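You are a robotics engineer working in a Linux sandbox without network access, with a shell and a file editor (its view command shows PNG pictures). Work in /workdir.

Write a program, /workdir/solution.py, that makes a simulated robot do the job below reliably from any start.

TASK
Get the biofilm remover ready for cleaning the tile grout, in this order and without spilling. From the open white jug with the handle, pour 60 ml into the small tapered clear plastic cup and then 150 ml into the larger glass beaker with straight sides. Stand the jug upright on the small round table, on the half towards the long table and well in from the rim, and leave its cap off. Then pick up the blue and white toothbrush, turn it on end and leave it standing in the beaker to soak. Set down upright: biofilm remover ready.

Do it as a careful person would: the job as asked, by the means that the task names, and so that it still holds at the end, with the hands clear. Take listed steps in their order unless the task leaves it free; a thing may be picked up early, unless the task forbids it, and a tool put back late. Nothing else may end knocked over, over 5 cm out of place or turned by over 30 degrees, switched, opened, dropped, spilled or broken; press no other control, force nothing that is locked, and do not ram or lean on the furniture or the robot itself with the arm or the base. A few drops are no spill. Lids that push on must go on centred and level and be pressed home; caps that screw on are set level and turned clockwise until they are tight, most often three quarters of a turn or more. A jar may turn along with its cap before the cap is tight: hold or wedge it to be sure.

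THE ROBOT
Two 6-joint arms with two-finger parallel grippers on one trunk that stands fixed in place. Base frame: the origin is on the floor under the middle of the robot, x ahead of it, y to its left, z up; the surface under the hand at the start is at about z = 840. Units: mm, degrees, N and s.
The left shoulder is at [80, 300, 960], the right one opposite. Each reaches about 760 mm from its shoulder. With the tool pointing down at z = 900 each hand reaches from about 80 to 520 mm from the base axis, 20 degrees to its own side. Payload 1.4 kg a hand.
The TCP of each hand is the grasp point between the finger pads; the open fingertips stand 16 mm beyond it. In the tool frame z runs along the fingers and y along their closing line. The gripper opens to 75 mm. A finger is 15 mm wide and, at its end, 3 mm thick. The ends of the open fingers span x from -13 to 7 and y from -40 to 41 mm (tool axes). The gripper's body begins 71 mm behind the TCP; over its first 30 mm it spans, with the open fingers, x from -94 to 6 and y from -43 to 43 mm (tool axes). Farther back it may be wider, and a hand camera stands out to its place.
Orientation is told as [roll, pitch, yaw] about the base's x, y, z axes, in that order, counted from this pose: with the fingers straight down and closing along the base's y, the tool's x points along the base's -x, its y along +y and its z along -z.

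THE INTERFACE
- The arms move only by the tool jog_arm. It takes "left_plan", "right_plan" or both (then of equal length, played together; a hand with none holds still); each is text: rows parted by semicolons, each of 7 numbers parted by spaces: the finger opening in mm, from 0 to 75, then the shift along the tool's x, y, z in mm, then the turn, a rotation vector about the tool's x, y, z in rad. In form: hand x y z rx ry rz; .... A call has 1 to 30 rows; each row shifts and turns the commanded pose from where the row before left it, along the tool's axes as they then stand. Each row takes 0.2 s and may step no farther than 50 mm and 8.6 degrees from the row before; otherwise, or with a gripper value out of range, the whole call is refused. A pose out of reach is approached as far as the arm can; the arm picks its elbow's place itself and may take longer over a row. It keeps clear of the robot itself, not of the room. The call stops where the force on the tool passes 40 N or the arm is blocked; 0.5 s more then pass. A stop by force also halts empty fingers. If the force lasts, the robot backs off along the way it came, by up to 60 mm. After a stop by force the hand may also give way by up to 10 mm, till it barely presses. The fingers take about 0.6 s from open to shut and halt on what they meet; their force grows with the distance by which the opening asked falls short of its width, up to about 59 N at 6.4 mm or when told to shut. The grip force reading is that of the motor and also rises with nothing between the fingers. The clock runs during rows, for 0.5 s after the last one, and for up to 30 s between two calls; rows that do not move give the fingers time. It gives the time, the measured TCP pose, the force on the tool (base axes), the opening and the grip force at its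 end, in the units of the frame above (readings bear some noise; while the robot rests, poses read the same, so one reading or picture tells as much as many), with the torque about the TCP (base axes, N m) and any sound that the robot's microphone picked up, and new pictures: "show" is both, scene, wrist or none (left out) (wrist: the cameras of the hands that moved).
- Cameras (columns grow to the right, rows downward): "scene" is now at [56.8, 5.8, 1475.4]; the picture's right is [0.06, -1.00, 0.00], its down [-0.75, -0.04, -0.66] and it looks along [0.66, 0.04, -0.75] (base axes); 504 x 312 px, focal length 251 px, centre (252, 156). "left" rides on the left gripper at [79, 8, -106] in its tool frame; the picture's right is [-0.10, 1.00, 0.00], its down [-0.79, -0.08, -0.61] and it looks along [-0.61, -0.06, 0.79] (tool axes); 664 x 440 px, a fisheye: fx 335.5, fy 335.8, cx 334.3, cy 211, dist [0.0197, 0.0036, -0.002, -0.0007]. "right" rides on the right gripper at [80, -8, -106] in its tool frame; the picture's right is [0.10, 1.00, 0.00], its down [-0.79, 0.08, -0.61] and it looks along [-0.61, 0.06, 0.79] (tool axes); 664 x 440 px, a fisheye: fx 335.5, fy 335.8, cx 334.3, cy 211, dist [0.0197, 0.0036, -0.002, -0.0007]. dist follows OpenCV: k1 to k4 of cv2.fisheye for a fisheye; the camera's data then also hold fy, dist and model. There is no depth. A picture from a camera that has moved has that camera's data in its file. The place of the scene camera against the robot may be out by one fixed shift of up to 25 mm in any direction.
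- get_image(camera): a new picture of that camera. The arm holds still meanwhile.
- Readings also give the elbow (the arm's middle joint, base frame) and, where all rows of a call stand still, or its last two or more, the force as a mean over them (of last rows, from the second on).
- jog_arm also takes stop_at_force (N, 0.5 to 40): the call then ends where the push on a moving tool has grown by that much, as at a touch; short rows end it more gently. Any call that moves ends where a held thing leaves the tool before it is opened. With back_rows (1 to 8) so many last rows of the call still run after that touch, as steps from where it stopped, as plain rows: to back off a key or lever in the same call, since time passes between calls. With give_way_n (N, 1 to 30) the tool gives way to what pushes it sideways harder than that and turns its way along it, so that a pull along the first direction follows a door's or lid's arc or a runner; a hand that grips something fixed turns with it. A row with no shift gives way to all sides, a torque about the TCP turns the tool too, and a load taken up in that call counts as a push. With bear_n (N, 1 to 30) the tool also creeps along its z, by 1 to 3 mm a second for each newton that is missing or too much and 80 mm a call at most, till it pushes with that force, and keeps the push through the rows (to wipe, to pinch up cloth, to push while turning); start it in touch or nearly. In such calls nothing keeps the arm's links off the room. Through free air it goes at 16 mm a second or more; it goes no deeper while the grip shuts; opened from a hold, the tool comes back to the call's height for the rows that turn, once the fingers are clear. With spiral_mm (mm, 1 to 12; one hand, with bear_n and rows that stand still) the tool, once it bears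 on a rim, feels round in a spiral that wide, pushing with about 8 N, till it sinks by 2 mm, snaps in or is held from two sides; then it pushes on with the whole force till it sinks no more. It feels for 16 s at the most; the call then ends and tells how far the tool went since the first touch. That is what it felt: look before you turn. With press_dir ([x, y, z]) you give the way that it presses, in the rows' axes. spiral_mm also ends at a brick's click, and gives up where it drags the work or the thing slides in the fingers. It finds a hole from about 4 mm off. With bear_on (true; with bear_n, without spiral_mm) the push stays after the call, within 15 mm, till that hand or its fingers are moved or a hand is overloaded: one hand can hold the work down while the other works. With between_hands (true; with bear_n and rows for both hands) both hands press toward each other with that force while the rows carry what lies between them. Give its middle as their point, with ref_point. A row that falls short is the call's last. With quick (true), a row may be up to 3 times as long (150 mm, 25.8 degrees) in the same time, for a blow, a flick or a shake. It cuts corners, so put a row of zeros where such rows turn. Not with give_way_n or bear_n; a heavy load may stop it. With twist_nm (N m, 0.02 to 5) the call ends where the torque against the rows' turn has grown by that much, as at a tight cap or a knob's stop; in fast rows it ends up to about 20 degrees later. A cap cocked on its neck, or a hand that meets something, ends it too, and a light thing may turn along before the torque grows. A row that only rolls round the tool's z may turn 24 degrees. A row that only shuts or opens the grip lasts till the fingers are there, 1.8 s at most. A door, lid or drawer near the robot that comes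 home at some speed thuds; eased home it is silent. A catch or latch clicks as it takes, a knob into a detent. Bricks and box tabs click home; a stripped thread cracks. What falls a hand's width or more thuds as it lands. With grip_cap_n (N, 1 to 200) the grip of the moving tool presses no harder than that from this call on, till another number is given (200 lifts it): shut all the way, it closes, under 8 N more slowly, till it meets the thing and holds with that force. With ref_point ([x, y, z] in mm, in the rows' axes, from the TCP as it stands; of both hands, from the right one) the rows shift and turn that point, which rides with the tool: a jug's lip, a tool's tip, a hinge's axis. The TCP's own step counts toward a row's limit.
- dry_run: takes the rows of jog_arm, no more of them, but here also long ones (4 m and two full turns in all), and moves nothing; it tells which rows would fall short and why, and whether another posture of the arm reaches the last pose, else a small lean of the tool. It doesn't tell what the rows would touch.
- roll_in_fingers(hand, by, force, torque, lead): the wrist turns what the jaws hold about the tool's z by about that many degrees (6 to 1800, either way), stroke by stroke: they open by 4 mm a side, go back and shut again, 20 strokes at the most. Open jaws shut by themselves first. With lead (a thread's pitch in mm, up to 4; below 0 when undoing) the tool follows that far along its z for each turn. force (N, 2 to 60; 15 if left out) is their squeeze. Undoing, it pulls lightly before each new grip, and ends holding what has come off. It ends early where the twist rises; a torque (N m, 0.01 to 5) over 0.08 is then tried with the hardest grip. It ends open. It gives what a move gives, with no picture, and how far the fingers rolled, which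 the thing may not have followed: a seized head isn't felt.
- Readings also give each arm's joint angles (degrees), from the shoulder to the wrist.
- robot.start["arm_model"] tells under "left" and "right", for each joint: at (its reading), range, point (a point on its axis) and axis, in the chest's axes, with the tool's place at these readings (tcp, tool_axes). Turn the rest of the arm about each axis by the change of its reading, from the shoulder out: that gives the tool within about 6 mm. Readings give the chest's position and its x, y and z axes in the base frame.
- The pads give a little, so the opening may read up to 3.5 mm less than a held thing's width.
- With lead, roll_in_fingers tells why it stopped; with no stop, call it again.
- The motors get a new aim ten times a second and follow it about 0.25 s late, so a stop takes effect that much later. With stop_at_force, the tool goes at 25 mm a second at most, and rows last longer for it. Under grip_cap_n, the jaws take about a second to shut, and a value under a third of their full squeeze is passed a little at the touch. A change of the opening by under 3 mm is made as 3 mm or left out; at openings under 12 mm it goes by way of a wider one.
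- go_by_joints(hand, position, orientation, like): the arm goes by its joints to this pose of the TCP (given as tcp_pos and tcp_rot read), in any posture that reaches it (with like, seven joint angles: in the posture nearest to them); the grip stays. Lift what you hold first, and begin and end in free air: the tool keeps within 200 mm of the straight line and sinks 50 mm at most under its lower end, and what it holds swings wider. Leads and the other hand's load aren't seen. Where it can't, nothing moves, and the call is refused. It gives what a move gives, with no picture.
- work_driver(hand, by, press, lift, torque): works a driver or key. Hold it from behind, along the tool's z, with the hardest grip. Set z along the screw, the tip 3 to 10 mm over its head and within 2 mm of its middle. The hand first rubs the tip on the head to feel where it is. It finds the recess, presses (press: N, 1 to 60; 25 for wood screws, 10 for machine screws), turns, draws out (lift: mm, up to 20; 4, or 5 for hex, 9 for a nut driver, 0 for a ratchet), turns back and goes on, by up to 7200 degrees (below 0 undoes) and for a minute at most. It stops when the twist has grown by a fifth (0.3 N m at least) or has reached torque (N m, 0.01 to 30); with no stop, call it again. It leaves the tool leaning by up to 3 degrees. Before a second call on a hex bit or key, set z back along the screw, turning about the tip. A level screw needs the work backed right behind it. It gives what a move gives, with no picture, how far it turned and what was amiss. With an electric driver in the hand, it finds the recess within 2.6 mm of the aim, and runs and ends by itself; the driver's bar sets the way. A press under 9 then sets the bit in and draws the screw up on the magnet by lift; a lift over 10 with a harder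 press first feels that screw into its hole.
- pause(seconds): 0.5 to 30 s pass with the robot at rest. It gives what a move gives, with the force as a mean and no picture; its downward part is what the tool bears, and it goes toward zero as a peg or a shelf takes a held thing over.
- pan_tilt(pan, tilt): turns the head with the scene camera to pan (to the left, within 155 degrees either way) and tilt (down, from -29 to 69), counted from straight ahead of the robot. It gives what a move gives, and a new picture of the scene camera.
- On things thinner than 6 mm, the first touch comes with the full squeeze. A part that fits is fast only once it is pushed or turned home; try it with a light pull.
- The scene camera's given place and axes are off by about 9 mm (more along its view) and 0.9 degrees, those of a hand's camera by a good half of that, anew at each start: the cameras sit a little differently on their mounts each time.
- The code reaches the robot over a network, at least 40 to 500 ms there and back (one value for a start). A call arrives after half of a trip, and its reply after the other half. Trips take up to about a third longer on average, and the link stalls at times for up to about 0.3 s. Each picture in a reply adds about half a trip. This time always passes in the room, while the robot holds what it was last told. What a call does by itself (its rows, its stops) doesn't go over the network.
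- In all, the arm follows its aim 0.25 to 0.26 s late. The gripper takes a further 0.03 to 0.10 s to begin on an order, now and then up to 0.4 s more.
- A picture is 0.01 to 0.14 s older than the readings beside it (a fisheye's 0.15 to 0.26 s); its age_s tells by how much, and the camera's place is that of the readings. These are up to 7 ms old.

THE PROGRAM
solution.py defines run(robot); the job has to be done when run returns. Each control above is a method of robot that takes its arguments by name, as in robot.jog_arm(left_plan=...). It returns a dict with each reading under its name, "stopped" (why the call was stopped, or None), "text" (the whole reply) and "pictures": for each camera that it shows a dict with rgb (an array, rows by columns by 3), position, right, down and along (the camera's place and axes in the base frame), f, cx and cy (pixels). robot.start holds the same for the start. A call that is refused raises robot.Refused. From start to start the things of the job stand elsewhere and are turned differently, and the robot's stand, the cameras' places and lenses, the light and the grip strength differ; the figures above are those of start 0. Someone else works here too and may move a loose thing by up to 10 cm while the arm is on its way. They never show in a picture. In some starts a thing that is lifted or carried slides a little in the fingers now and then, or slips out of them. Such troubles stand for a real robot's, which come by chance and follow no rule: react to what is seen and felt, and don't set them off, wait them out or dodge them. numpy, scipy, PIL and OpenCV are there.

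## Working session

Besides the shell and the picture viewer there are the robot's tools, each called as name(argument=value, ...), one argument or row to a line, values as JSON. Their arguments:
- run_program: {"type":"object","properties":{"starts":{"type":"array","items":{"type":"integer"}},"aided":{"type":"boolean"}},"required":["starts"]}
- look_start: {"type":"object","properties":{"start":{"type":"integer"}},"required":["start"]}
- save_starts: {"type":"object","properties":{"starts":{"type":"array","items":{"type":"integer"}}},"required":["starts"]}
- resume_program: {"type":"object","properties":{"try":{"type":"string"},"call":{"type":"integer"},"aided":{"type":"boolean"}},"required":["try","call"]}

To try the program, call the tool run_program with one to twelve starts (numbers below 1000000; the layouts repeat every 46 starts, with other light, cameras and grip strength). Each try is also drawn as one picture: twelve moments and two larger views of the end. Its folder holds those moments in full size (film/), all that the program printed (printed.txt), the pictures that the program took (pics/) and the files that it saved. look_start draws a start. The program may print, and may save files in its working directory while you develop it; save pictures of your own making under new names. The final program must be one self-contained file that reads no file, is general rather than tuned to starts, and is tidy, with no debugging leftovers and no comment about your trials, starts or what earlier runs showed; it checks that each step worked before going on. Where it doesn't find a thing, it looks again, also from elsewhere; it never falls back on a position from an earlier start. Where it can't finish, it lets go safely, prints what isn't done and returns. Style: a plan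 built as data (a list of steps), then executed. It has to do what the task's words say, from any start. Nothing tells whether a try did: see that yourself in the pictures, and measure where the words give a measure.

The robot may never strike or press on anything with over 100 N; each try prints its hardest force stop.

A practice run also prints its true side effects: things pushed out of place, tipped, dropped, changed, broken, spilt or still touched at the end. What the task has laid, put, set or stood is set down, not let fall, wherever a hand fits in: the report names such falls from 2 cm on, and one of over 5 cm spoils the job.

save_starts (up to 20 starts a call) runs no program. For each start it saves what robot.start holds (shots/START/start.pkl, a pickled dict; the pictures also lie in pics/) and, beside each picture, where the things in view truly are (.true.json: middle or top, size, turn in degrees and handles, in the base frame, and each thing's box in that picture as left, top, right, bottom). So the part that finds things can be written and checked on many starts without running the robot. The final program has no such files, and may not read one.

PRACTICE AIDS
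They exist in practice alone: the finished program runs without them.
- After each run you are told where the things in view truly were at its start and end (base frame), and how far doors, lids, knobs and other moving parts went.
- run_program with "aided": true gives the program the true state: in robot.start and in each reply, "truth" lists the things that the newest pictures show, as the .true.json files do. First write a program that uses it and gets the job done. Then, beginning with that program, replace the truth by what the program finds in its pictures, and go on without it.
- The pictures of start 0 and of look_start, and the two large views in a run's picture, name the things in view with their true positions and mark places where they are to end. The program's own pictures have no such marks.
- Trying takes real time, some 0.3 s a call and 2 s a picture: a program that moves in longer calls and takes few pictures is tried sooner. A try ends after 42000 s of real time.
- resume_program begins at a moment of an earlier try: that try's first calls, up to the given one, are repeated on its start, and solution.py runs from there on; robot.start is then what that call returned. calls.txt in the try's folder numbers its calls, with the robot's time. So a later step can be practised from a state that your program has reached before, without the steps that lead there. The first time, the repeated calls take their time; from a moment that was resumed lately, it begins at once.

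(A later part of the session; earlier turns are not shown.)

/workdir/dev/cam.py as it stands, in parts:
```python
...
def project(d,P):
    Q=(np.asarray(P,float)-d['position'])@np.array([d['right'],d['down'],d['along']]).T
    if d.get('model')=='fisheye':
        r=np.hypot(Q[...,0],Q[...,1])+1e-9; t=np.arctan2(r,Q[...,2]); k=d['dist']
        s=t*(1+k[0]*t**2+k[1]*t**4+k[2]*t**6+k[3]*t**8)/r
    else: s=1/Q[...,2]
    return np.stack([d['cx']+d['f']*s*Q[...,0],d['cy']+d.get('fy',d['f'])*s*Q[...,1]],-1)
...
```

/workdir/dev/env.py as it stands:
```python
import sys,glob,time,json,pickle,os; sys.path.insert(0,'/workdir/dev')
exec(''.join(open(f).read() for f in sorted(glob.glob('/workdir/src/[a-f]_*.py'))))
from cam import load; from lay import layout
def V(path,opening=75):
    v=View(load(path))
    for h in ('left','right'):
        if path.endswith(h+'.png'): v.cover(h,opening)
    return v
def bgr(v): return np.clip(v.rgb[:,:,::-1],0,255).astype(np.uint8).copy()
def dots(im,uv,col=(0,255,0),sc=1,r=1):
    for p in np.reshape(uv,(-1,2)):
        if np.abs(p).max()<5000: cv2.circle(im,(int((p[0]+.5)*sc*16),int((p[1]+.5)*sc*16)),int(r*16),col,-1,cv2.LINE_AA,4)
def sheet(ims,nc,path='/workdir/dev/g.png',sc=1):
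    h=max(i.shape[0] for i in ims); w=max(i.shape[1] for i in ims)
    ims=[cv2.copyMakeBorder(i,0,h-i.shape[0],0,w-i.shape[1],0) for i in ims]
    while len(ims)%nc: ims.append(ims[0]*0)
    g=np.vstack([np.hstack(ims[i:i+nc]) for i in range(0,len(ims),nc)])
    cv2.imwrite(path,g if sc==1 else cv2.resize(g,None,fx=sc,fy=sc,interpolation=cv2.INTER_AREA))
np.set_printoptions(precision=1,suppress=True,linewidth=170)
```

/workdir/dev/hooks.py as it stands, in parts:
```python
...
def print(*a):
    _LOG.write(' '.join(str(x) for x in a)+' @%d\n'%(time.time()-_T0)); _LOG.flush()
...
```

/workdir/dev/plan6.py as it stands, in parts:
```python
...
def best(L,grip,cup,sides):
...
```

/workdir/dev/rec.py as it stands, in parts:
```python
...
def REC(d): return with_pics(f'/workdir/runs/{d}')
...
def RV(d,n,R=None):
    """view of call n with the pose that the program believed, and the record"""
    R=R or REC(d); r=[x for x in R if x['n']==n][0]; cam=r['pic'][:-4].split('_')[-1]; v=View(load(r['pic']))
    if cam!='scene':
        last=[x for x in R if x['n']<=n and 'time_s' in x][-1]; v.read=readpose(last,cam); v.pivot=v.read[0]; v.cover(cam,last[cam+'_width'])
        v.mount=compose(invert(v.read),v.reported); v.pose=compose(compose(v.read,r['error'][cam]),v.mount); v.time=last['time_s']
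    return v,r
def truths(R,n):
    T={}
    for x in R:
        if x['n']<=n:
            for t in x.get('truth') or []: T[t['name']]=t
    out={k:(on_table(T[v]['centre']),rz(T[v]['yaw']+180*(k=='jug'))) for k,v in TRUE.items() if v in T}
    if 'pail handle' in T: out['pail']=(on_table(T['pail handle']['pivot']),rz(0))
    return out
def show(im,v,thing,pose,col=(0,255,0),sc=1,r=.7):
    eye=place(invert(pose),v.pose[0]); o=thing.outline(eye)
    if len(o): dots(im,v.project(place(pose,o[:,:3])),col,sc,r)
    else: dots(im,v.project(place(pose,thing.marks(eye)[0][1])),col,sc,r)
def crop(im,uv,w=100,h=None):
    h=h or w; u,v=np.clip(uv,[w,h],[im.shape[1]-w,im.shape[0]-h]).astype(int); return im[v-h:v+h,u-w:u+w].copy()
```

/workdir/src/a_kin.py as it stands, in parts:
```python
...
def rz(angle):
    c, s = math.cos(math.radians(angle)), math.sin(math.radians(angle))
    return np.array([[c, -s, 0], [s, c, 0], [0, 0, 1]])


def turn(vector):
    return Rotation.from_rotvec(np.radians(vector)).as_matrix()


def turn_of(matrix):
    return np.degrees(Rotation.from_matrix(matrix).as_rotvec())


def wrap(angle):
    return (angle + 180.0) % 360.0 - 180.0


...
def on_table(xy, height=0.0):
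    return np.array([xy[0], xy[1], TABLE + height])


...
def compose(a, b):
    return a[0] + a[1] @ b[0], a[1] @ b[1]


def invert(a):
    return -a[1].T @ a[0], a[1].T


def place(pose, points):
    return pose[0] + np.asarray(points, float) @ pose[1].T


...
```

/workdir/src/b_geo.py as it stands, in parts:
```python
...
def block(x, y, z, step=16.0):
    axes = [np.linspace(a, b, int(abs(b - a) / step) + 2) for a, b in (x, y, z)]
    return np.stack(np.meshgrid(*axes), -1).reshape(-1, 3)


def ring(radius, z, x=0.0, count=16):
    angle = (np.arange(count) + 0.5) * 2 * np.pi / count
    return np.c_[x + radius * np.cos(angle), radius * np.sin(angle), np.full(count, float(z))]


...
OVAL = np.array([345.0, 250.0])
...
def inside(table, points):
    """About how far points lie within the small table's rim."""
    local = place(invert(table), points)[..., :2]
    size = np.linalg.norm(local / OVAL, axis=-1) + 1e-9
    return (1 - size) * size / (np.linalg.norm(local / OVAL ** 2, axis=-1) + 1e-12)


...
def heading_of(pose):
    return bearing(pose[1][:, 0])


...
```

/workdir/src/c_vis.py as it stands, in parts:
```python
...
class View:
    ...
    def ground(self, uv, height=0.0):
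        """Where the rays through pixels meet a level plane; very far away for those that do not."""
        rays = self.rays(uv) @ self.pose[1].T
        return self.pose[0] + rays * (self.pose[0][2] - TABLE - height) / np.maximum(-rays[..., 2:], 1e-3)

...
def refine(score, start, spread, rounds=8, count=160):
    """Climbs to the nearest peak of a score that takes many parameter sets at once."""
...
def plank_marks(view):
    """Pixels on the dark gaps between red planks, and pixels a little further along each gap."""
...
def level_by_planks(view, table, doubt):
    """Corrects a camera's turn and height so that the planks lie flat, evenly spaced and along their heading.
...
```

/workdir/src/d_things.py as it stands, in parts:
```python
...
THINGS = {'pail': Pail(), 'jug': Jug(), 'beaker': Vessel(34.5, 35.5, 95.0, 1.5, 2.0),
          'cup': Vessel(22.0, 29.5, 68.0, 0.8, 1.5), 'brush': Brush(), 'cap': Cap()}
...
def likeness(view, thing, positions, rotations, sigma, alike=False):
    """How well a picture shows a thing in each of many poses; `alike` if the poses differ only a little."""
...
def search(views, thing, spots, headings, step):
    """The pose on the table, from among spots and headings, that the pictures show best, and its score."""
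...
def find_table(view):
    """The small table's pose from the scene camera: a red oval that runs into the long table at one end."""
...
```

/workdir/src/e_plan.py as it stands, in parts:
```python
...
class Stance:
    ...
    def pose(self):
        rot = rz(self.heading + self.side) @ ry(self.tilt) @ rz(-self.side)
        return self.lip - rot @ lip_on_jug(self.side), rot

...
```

View /workdir/dev/g.png

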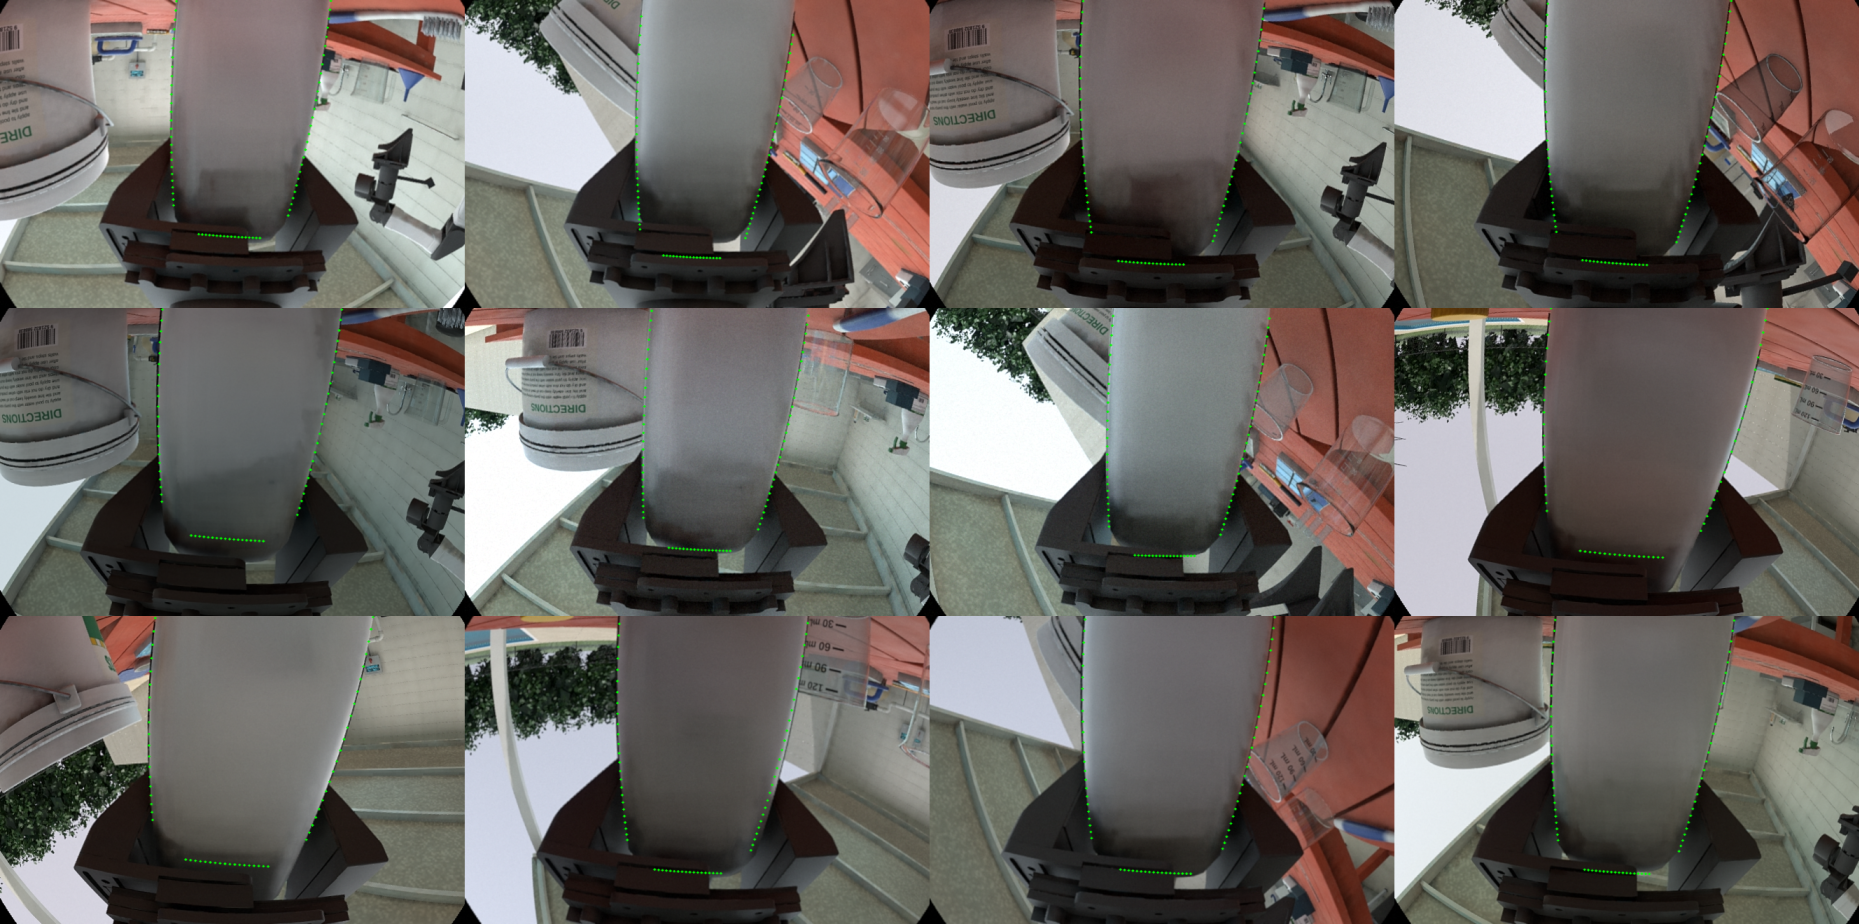

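```bash
cd /workdir
cat > dev/t_scene.py <<'EOF'
exec(open('/workdir/dev/rec.py').read())
ims=[]
for d in ['024_start%d'%s for s in (0,2,3,8,9,10)]:
    R=REC(d); r=[x for x in R if x['call']=='pan_tilt'][0]; v,_=RV(d,r['n'],R); T=truths(R,r['n']); tt=(T['beaker'][0]+[72,-228,0],rz(45))
    t0=time.time(); t,val=find_table(v); print(d,t[0]-tt[0],heading_of(t),val,time.time()-t0)
    im=cv2.resize(bgr(v),None,fx=1.3,fy=1.3); dots(im,v.project(place(t,ring(1,0,count=48)*np.r_[OVAL,0])),sc=1.3,r=1.5); dots(im,v.project(place(tt,ring(1,0,count=48)*np.r_[OVAL,0])),(255,255,0),sc=1.3,r=1.5); ims.append(im)
sheet(ims,3)
EOF
python3 dev/t_scene.py
```

```text
024_start0 [-14.2  -4.3   0. ] 45.903630249709366 0.8544187545776367 0.43775272369384766
024_start2 [1.6 2.3 0. ] 44.22495314222051 0.8282111883163452 0.35608649253845215
024_start3 [2.3 1.1 0. ] 44.11762003311108 0.8612052202224731 0.3636035919189453
024_start8 [11.1 -2.9  0. ] 45.85048602089374 0.8896003365516663 0.444490909576416
024_start9 [ 0.5 -3.7  0. ] 44.92898108775087 0.7566661834716797 0.37851881980895996
024_start10 [-17.4   5.8   0. ] 44.44571293704443 0.8652843236923218 0.4081766605377197
```

View /workdir/dev/g.png

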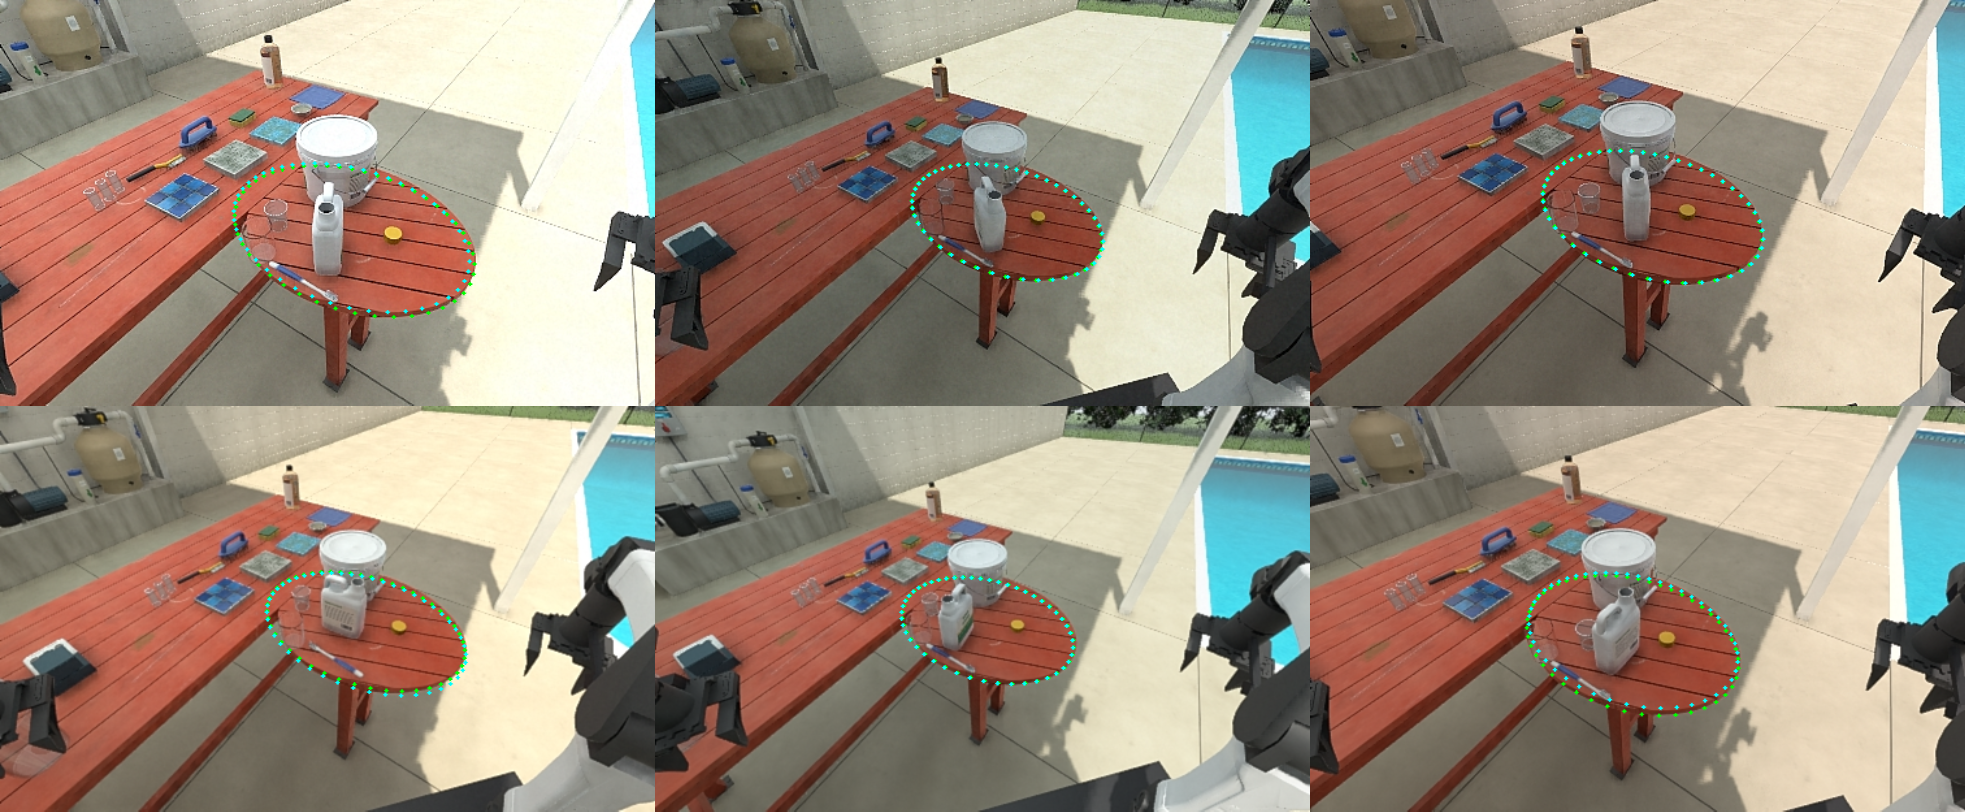

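```bash
cd /workdir; cat > dev/t_find.py <<'EOF'
exec(open('/workdir/dev/rec.py').read())
STEP={'pail':12,'jug':12,'beaker':5,'cup':5,'brush':7,'cap':7}
def spots(table,step,margin):
    s=place(table,block((-345,345),(-250,250),(0,0),step)[::2]); return s[inside(table,s)>margin]
ims=[]
for d in sys.argv[1:]:
    R=REC(d); r=[x for x in R if x['call']=='pan_tilt'][0]; sv,_=RV(d,r['n'],R); T=truths(R,r['n']); table,_=find_table(sv)
    L=[RV(d,x['n'],R)[0] for x in R if 'pic' in x and 'survey' in x['stack'] and x['pic'].endswith('left.png')]
    for v in L: v.pose=v.reported; q=level_by_planks(v,table,3.5)
    row=d[4:]
    for name,views in (('pail',[sv]),('jug',[sv]),('cap',[sv]),('brush',[sv]),('pail',L[:1]),('jug',L[:1]),('beaker',L[:1]),('beaker',L[1:]),('cup',L[:1]),('cup',L[1:]),('brush',L[:1])):
        th=THINGS[name]; t0=time.time(); p,val=search(views,th,spots(table,STEP[name],{'pail':60,'jug':30}.get(name,10)),[0] if th.round else range(0,360,15),STEP[name])
        row+=' |%s %2.0f%s %.2f %.1fs'%(name[:3],np.linalg.norm(p[0]-T[name][0]),'' if th.round else '/%.0f'%wrap(heading_of(p)-heading_of(T[name])),val,time.time()-t0)
    print(row,flush=True); ims+=[bgr(v) for v in L]
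sheet(ims[:6],3,sc=.8)
EOF
python3 dev/t_find.py 024_start{0,2,3,8,9,10,12,13}
```

```text
start0 |pai 25 0.67 0.3s |jug 10/-0 0.80 1.3s |cap  9 0.56 0.1s |bru  6/0 1.32 1.6s |pai 19 0.44 0.3s |jug 17/-167 0.61 1.4s |bea 20 0.28 0.4s |bea 19 0.35 0.5s |cup 24 0.29 0.3s |cup 22 0.30 0.3s |bru 21/0 1.54 2.1s
start2 |pai 50 0.71 0.2s |jug 26/1 0.84 1.0s |cap  9 0.52 0.1s |bru 20/-1 1.29 1.4s |pai 37 0.54 0.2s |jug  9/-175 0.59 1.2s |bea  5 0.30 0.4s |bea  9 0.39 0.5s |cup 21 0.26 0.2s |cup 174 0.20 0.2s |bru  7/-2 1.32 1.3s
start3 |pai 46 0.68 0.1s |jug 29/0 0.83 0.8s |cap 12 0.56 0.0s |bru 22/-1 1.31 1.1s |pai 97 0.66 0.2s |jug 15/5 0.65 1.0s |bea 15 0.37 0.3s |bea 12 0.48 0.3s |cup 16 0.35 0.2s |cup 14 0.45 0.2s |bru 13/-1 1.48 1.4s
start8 |pai 45 0.70 0.2s |jug 32/-1 0.81 1.0s |cap 22 0.53 0.1s |bru 23/1 1.24 1.4s |pai 175 0.46 0.2s |jug 11/-169 0.55 1.2s |bea  5 0.39 0.3s |bea 14 0.38 0.4s |cup 16 0.43 0.3s |cup 17 0.23 0.2s |bru  7/2 1.57 1.6s
start9 |pai 48 0.65 0.1s |jug 28/-1 0.83 0.8s |cap 16 0.52 0.1s |bru 17/-0 1.20 1.2s |pai 94 0.42 0.2s |jug 51/-22 0.64 1.1s |bea 23 0.31 0.3s |bea 110 0.42 0.3s |cup 24 0.34 0.3s |cup 28 0.29 0.3s |bru 17/-1 1.50 1.6s
start10 |pai 44 0.69 0.1s |jug 15/-5 0.79 0.7s |cap  5 0.55 0.0s |bru 11/-1 1.35 1.1s |pai  4 0.45 0.2s |jug  7/1 0.69 1.0s |bea  3 0.28 0.3s |bea 10 0.52 0.3s |cup  5 0.51 0.2s |cup  5 0.53 0.2s |bru 14/-2 1.37 1.4s
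start12 |pai 23 0.71 0.1s |jug  9/3 0.93 0.8s |cap 16 0.54 0.0s |bru  6/-1 1.34 1.3s |pai 86 0.42 0.2s |jug 29/-1 0.59 1.3s |bea 236 0.32 0.4s |bea 20 0.36 0.4s |cup 41 0.32 0.3s |cup 28 0.40 0.3s |bru 28/-1 1.55 1.7s
start13 |pai 49 0.63 0.2s |jug 31/0 0.82 1.2s |cap 26 0.52 0.1s |bru 25/0 1.28 1.6s |pai 29 0.49 0.2s |jug  6/-174 0.67 1.4s |bea 11 0.40 0.4s |bea 12 0.47 0.4s |cup 16 0.25 0.3s |cup 38 0.35 0.3s |bru 16/2 1.54 1.9s
```

View /workdir/dev/g.png

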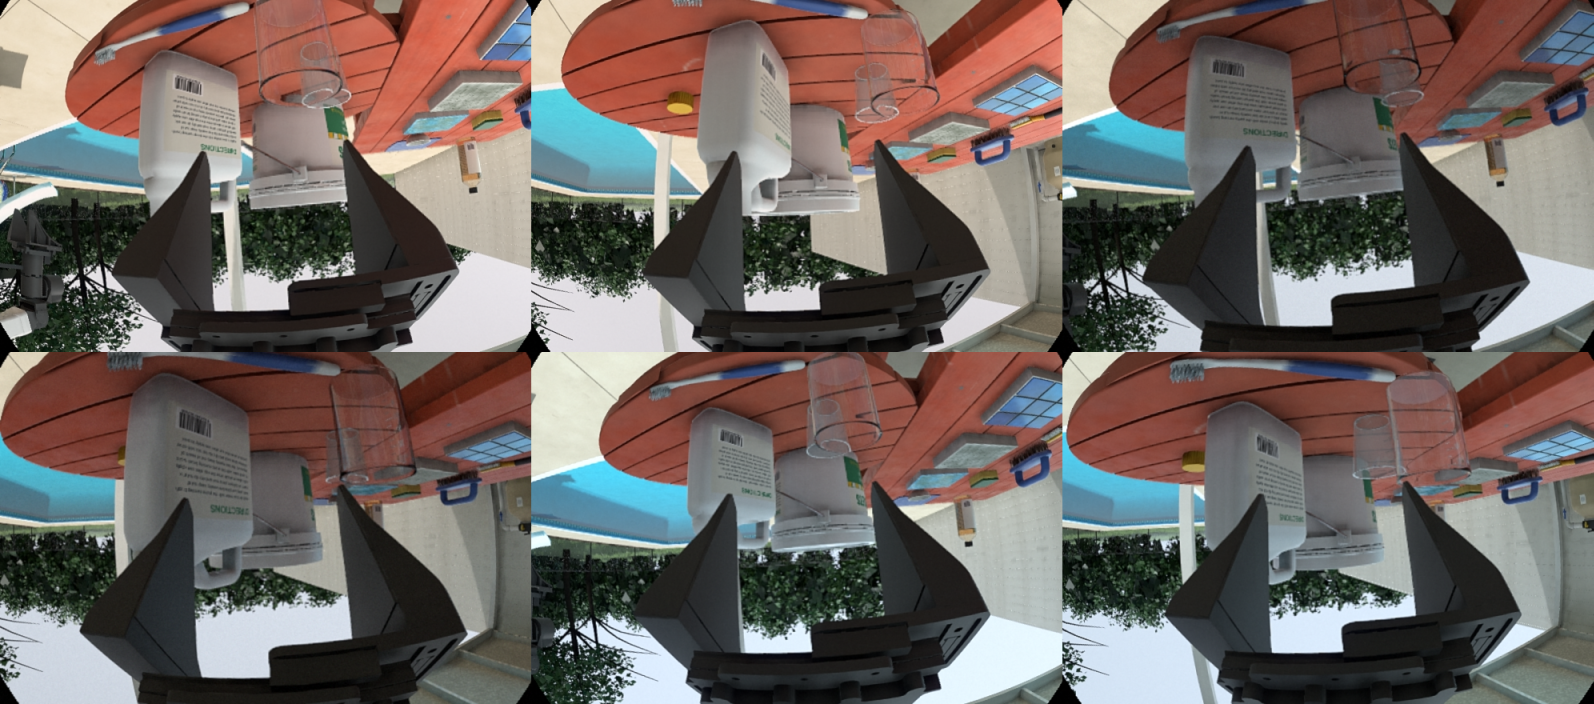

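```bash
cd /workdir; cat > dev/t_find2.py <<'EOF'
exec(open('/workdir/dev/rec.py').read())
STEP={'pail':12,'jug':12,'beaker':5,'cup':5,'brush':7,'cap':7}
ims=[]; E={}
for d in sys.argv[1:]:
    R=REC(d); r=[x for x in R if x['call']=='pan_tilt'][0]; sv,_=RV(d,r['n'],R); T=truths(R,r['n']); table,_=find_table(sv)
    L=[RV(d,x['n'],R)[0] for x in R if 'pic' in x and 'survey' in x['stack'] and x['pic'].endswith('left.png')]
    L+=[RV(d,x['n'],R)[0] for x in R if 'pic' in x and 'see_jug' in x['stack'] and x['pic'].endswith('right.png')][:1]
    for v in L: v.pose=v.reported; q=level_by_planks(v,table,3.5)
    for k,v in enumerate([sv]+L):
      e={}; im=bgr(v)
      for name in ('brush','jug','cap','pail','beaker','cup')[:4 if k==0 else 6]:
        th=THINGS[name]; s=T[name][0]+block((-45,45),(-45,45),(0,0),STEP[name])[::2]; p,val=search([v],th,s,[heading_of(T[name])],STEP[name]); e[name]=(p[0]-T[name][0])[:2]; show(im,v,th,p)
        E.setdefault((k,name),[]).append(np.r_[e[name]-(e['brush'] if name!='brush' else 0),val*100])
      if d in sys.argv[1:3]: ims.append(im)
for k,v in E.items(): v=np.array(v); m=np.median(v,0); print(k,m,'mad',1.5*np.median(np.abs(v-m),0))
sheet(ims,4,sc=.75)
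EOF
python3 dev/t_find2.py 024_start{0,2,3,8,9,10,12,13,1,5,14,15}
```

```text
(0, 'brush') [ 18.9  -4.6 130.2] mad [4.2 8.2 4.6]
(0, 'jug') [ 7.1 -3.4 83.7] mad [2.5 2.3 4.3]
(0, 'cap') [-6.3 -4.3 54.2] mad [1.1 1.6 2.1]
(0, 'pail') [25.1 -6.4 70. ] mad [4.3 4.9 2.7]
(1, 'brush') [  5.4 -12.  150.5] mad [7.4 8.4 5.6]
(1, 'jug') [ 3.6  0.2 58.8] mad [4.2 4.6 8.8]
(1, 'cap') [-14.7  21.6  26.5] mad [36.2 29.9 39.6]
(1, 'pail') [  9.2 -13.9  43.1] mad [13.3 26.3  3.6]
(1, 'beaker') [ 8.3  4.1 35. ] mad [4.  3.4 6.6]
(1, 'cup') [10.9  3.6 33.2] mad [3.6 4.4 7.1]
(2, 'brush') [  9.8  -4.7 143.5] mad [ 7.9  8.4 11.2]
(2, 'jug') [ 0.5 -1.  66.1] mad [4.5 5.  3.7]
(2, 'cap') [-25.7  21.4  53. ] mad [10.  10.3  1.8]
(2, 'pail') [15.1 -8.6 54.7] mad [21.3 22.8  4.5]
(2, 'beaker') [ 4.9  6.4 38.1] mad [4.6 3.8 6.8]
(2, 'cup') [ 8.4 -0.5 33.1] mad [ 4.7  7.5 12.2]
(3, 'brush') [  9.7   8.5 144. ] mad [ 7.4 11.  11.9]
(3, 'jug') [-1.9 -3.8 69.7] mad [7.1 6.5 5.3]
(3, 'cap') [-21.6  -8.6  52.5] mad [41.   9.3 25.1]
(3, 'pail') [  1.  -14.1  49.5] mad [11.5  2.9  7.8]
(3, 'beaker') [ 4.   4.7 36.2] mad [ 3.6 26.5 14.7]
(3, 'cup') [ 3.7 -6.6 20.8] mad [14.4 16.8  5.1]
```

View /workdir/dev/g.png

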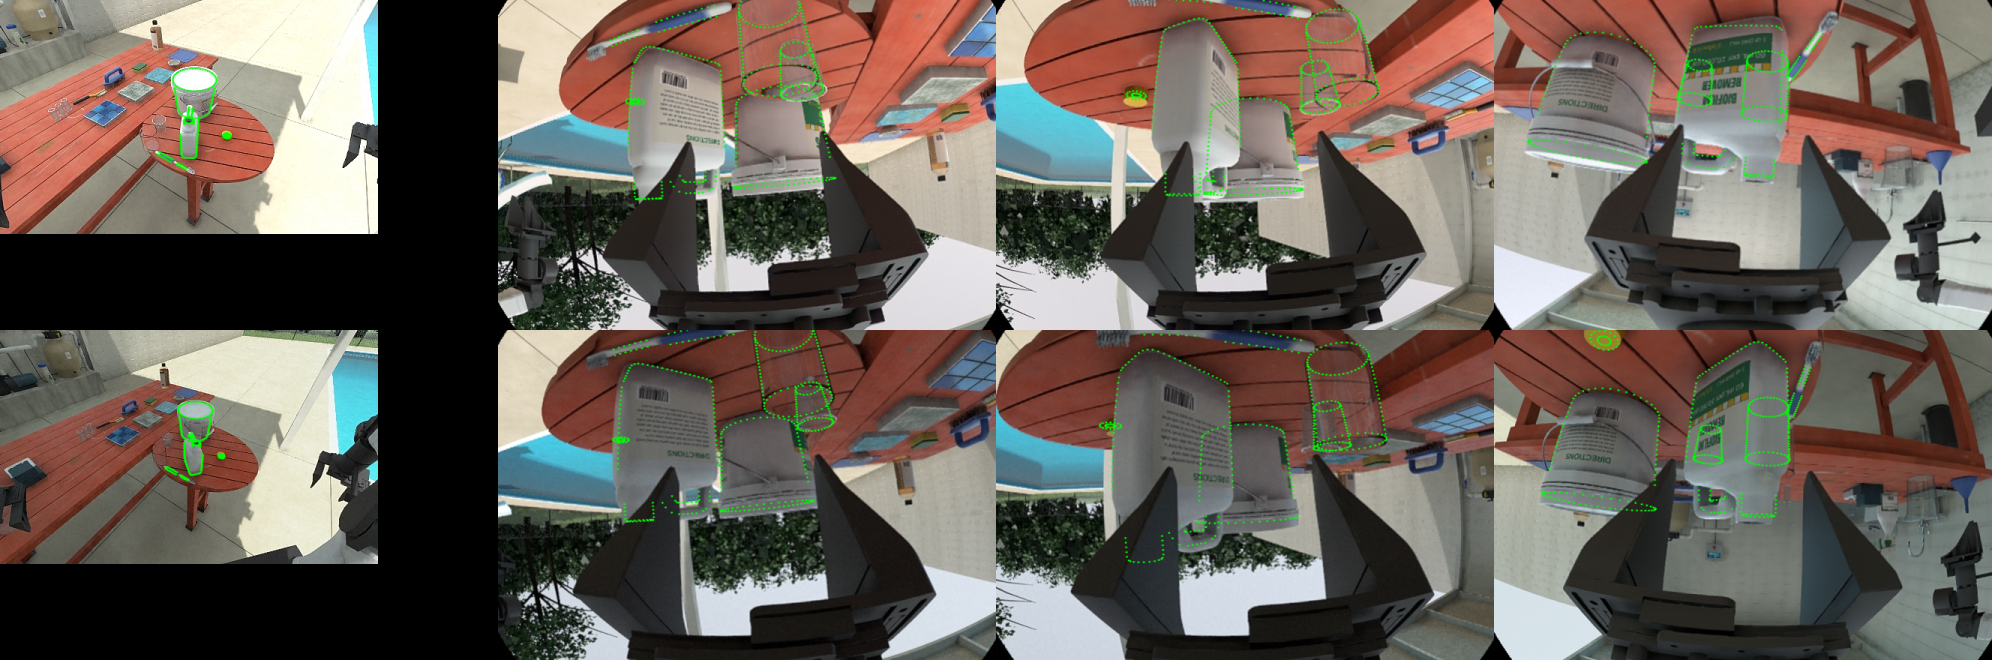

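```bash
cd /workdir; cat > dev/t_cal.py <<'EOF'
exec(open('/workdir/dev/rec.py').read())
def fitcam(v,T,names,sp=(8,8,8,1.5,1.5,1.5)):
    sp=np.array(sp,float); c=on_table(T['jug'][0],50)
    def score(sets,sig):
        R=turn(sets[:,3:]); tot=0
        for n,w in names.items(): tot=tot+w*likeness(v,THINGS[n],c+sets[:,:3]+R@(T[n][0]-c),R@T[n][1],sig,True)
        return tot
    sets=np.random.default_rng(0).standard_normal((1500,6))*sp*[2,2,1,.5,.5,.5]; b=sets[np.argmax(score(sets,3.2))]
    b=refine(lambda s:score(s,2.2),b,sp*.7,6)[0]; b,val=refine(lambda s:score(s,1.0),b,sp*.4,10)
    R=turn(b[3:]); M=(c+b[:3]-R@c,R); old=v.pose; v.pose=compose(invert(M),v.pose); return v.pose[0]-old[0],turn_of(v.pose[1]@old[1].T),val
def spacing(v,table):
    p=v.ground(plank_marks(v)[0]); p=p[inside(table,p)>10][:,:2]; best=[]
    for az in np.arange(60,68,.1):
        a=p@[np.sin(np.radians(az)),-np.cos(np.radians(az))]
        for k in np.arange(68,82,.1): best.append((abs(np.exp(2j*np.pi*a/k).mean()),az,k))
    return np.array(max(best))*[100,1,1]
ims=[]
for d in sys.argv[1:]:
    R=REC(d); r=[x for x in R if x['call']=='pan_tilt'][0]; sv,_=RV(d,r['n'],R); T=truths(R,r['n']); table=(T['beaker'][0]+[72,-228,0],rz(45))
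    L=[RV(d,x['n'],R)[0] for x in R if 'pic' in x and 'survey' in x['stack'] and x['pic'].endswith('left.png')][1:]
    for v in L: v.pose=v.reported; level_by_planks(v,table,3.5)
    a=fitcam(sv,T,dict(jug=1,brush=.5,cap=.5,cup=.5),(8,8,8,.7,.7,.7)); b=fitcam(L[0],T,dict(jug=1,brush=.5,beaker=1,cup=1))
    print(d[4:],'scene',a[0],a[1],spacing(sv,table),'left',b[0],b[1],'%.2f'%b[2],spacing(L[0],table))
    for v,sc in((sv,3),(L[0],1.6)):
        im=cv2.resize(bgr(v),None,fx=sc,fy=sc,interpolation=cv2.INTER_CUBIC)
        for n in THINGS: show(im,v,THINGS[n],T[n],sc=sc,r=1)
        ims.append(crop(im,v.project(on_table(T['pail'][0]*.3+.7*T['jug'][0],70))*sc,300,250))
sheet(ims[:6],3)
EOF
python3 dev/t_cal.py 024_start{0,3,10,12,13,1,5,14}
```

```text
start0 scene [  5.2  -4.5 -18.4] [ 1.2 -0.8 -0.4] [83.  63.3 73.3] left [-8.1 -8.2 -8.9] [ 0.3 -0.3  0.1] 1.94 [83.  63.7 71.4]
start3 scene [-14.3 -13.6 -27.2] [-0.9 -0.7  1.4] [72.9 64.9 74.7] left [ -7.  -11.3 -10.7] [ 0.9 -1.3  1.8] 2.21 [96.4 63.6 70.2]
start10 scene [ 12.6 -11.6 -32.9] [-0.5 -0.2  0.8] [77.3 64.7 73.1] left [ 11.4  -7.8 -11.3] [ 0.4 -0.5 -0.7] 1.63 [69.3 62.6 72. ]
start12 scene [ 13.4   7.3 -21.4] [-0.7 -1.2  0.3] [81.5 64.5 74.3] left [ -9.8   6.9 -10.8] [-0.  -0.5 -0.7] 2.17 [85.8 63.1 73.2]
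start13 scene [-14.8   9.  -23.1] [-0.2 -1.6  0.7] [75.1 65.6 74.1] left [-0.7 -2.4 -8.4] [ 0.2 -0.4 -0. ] 2.19 [77.5 63.5 72. ]
start1 scene [-24.1   2.2 -20.4] [-1.8 -1.4 -0.1] [72.2 64.7 75.4] left [ -4.4   4.5 -11. ] [ 0.1 -0.7 -0.4] 1.99 [65.3 63.3 70.6]
start5 scene [-24.9   7.9 -15.2] [-1.1 -1.4  1.2] [82.  64.5 75.9] left [-5.  -3.5 -6.5] [ 1.2 -0.2  1. ] 2.24 [91.2 63.1 71. ]
start14 scene [ -3.2 -10.6 -10.7] [0.3 0.  1.1] [77.2 64.9 72.1] left [-14.8 -11.   -6.6] [ 0.6 -0.3  1.3] 2.09 [93.1 64.  71.1]
```

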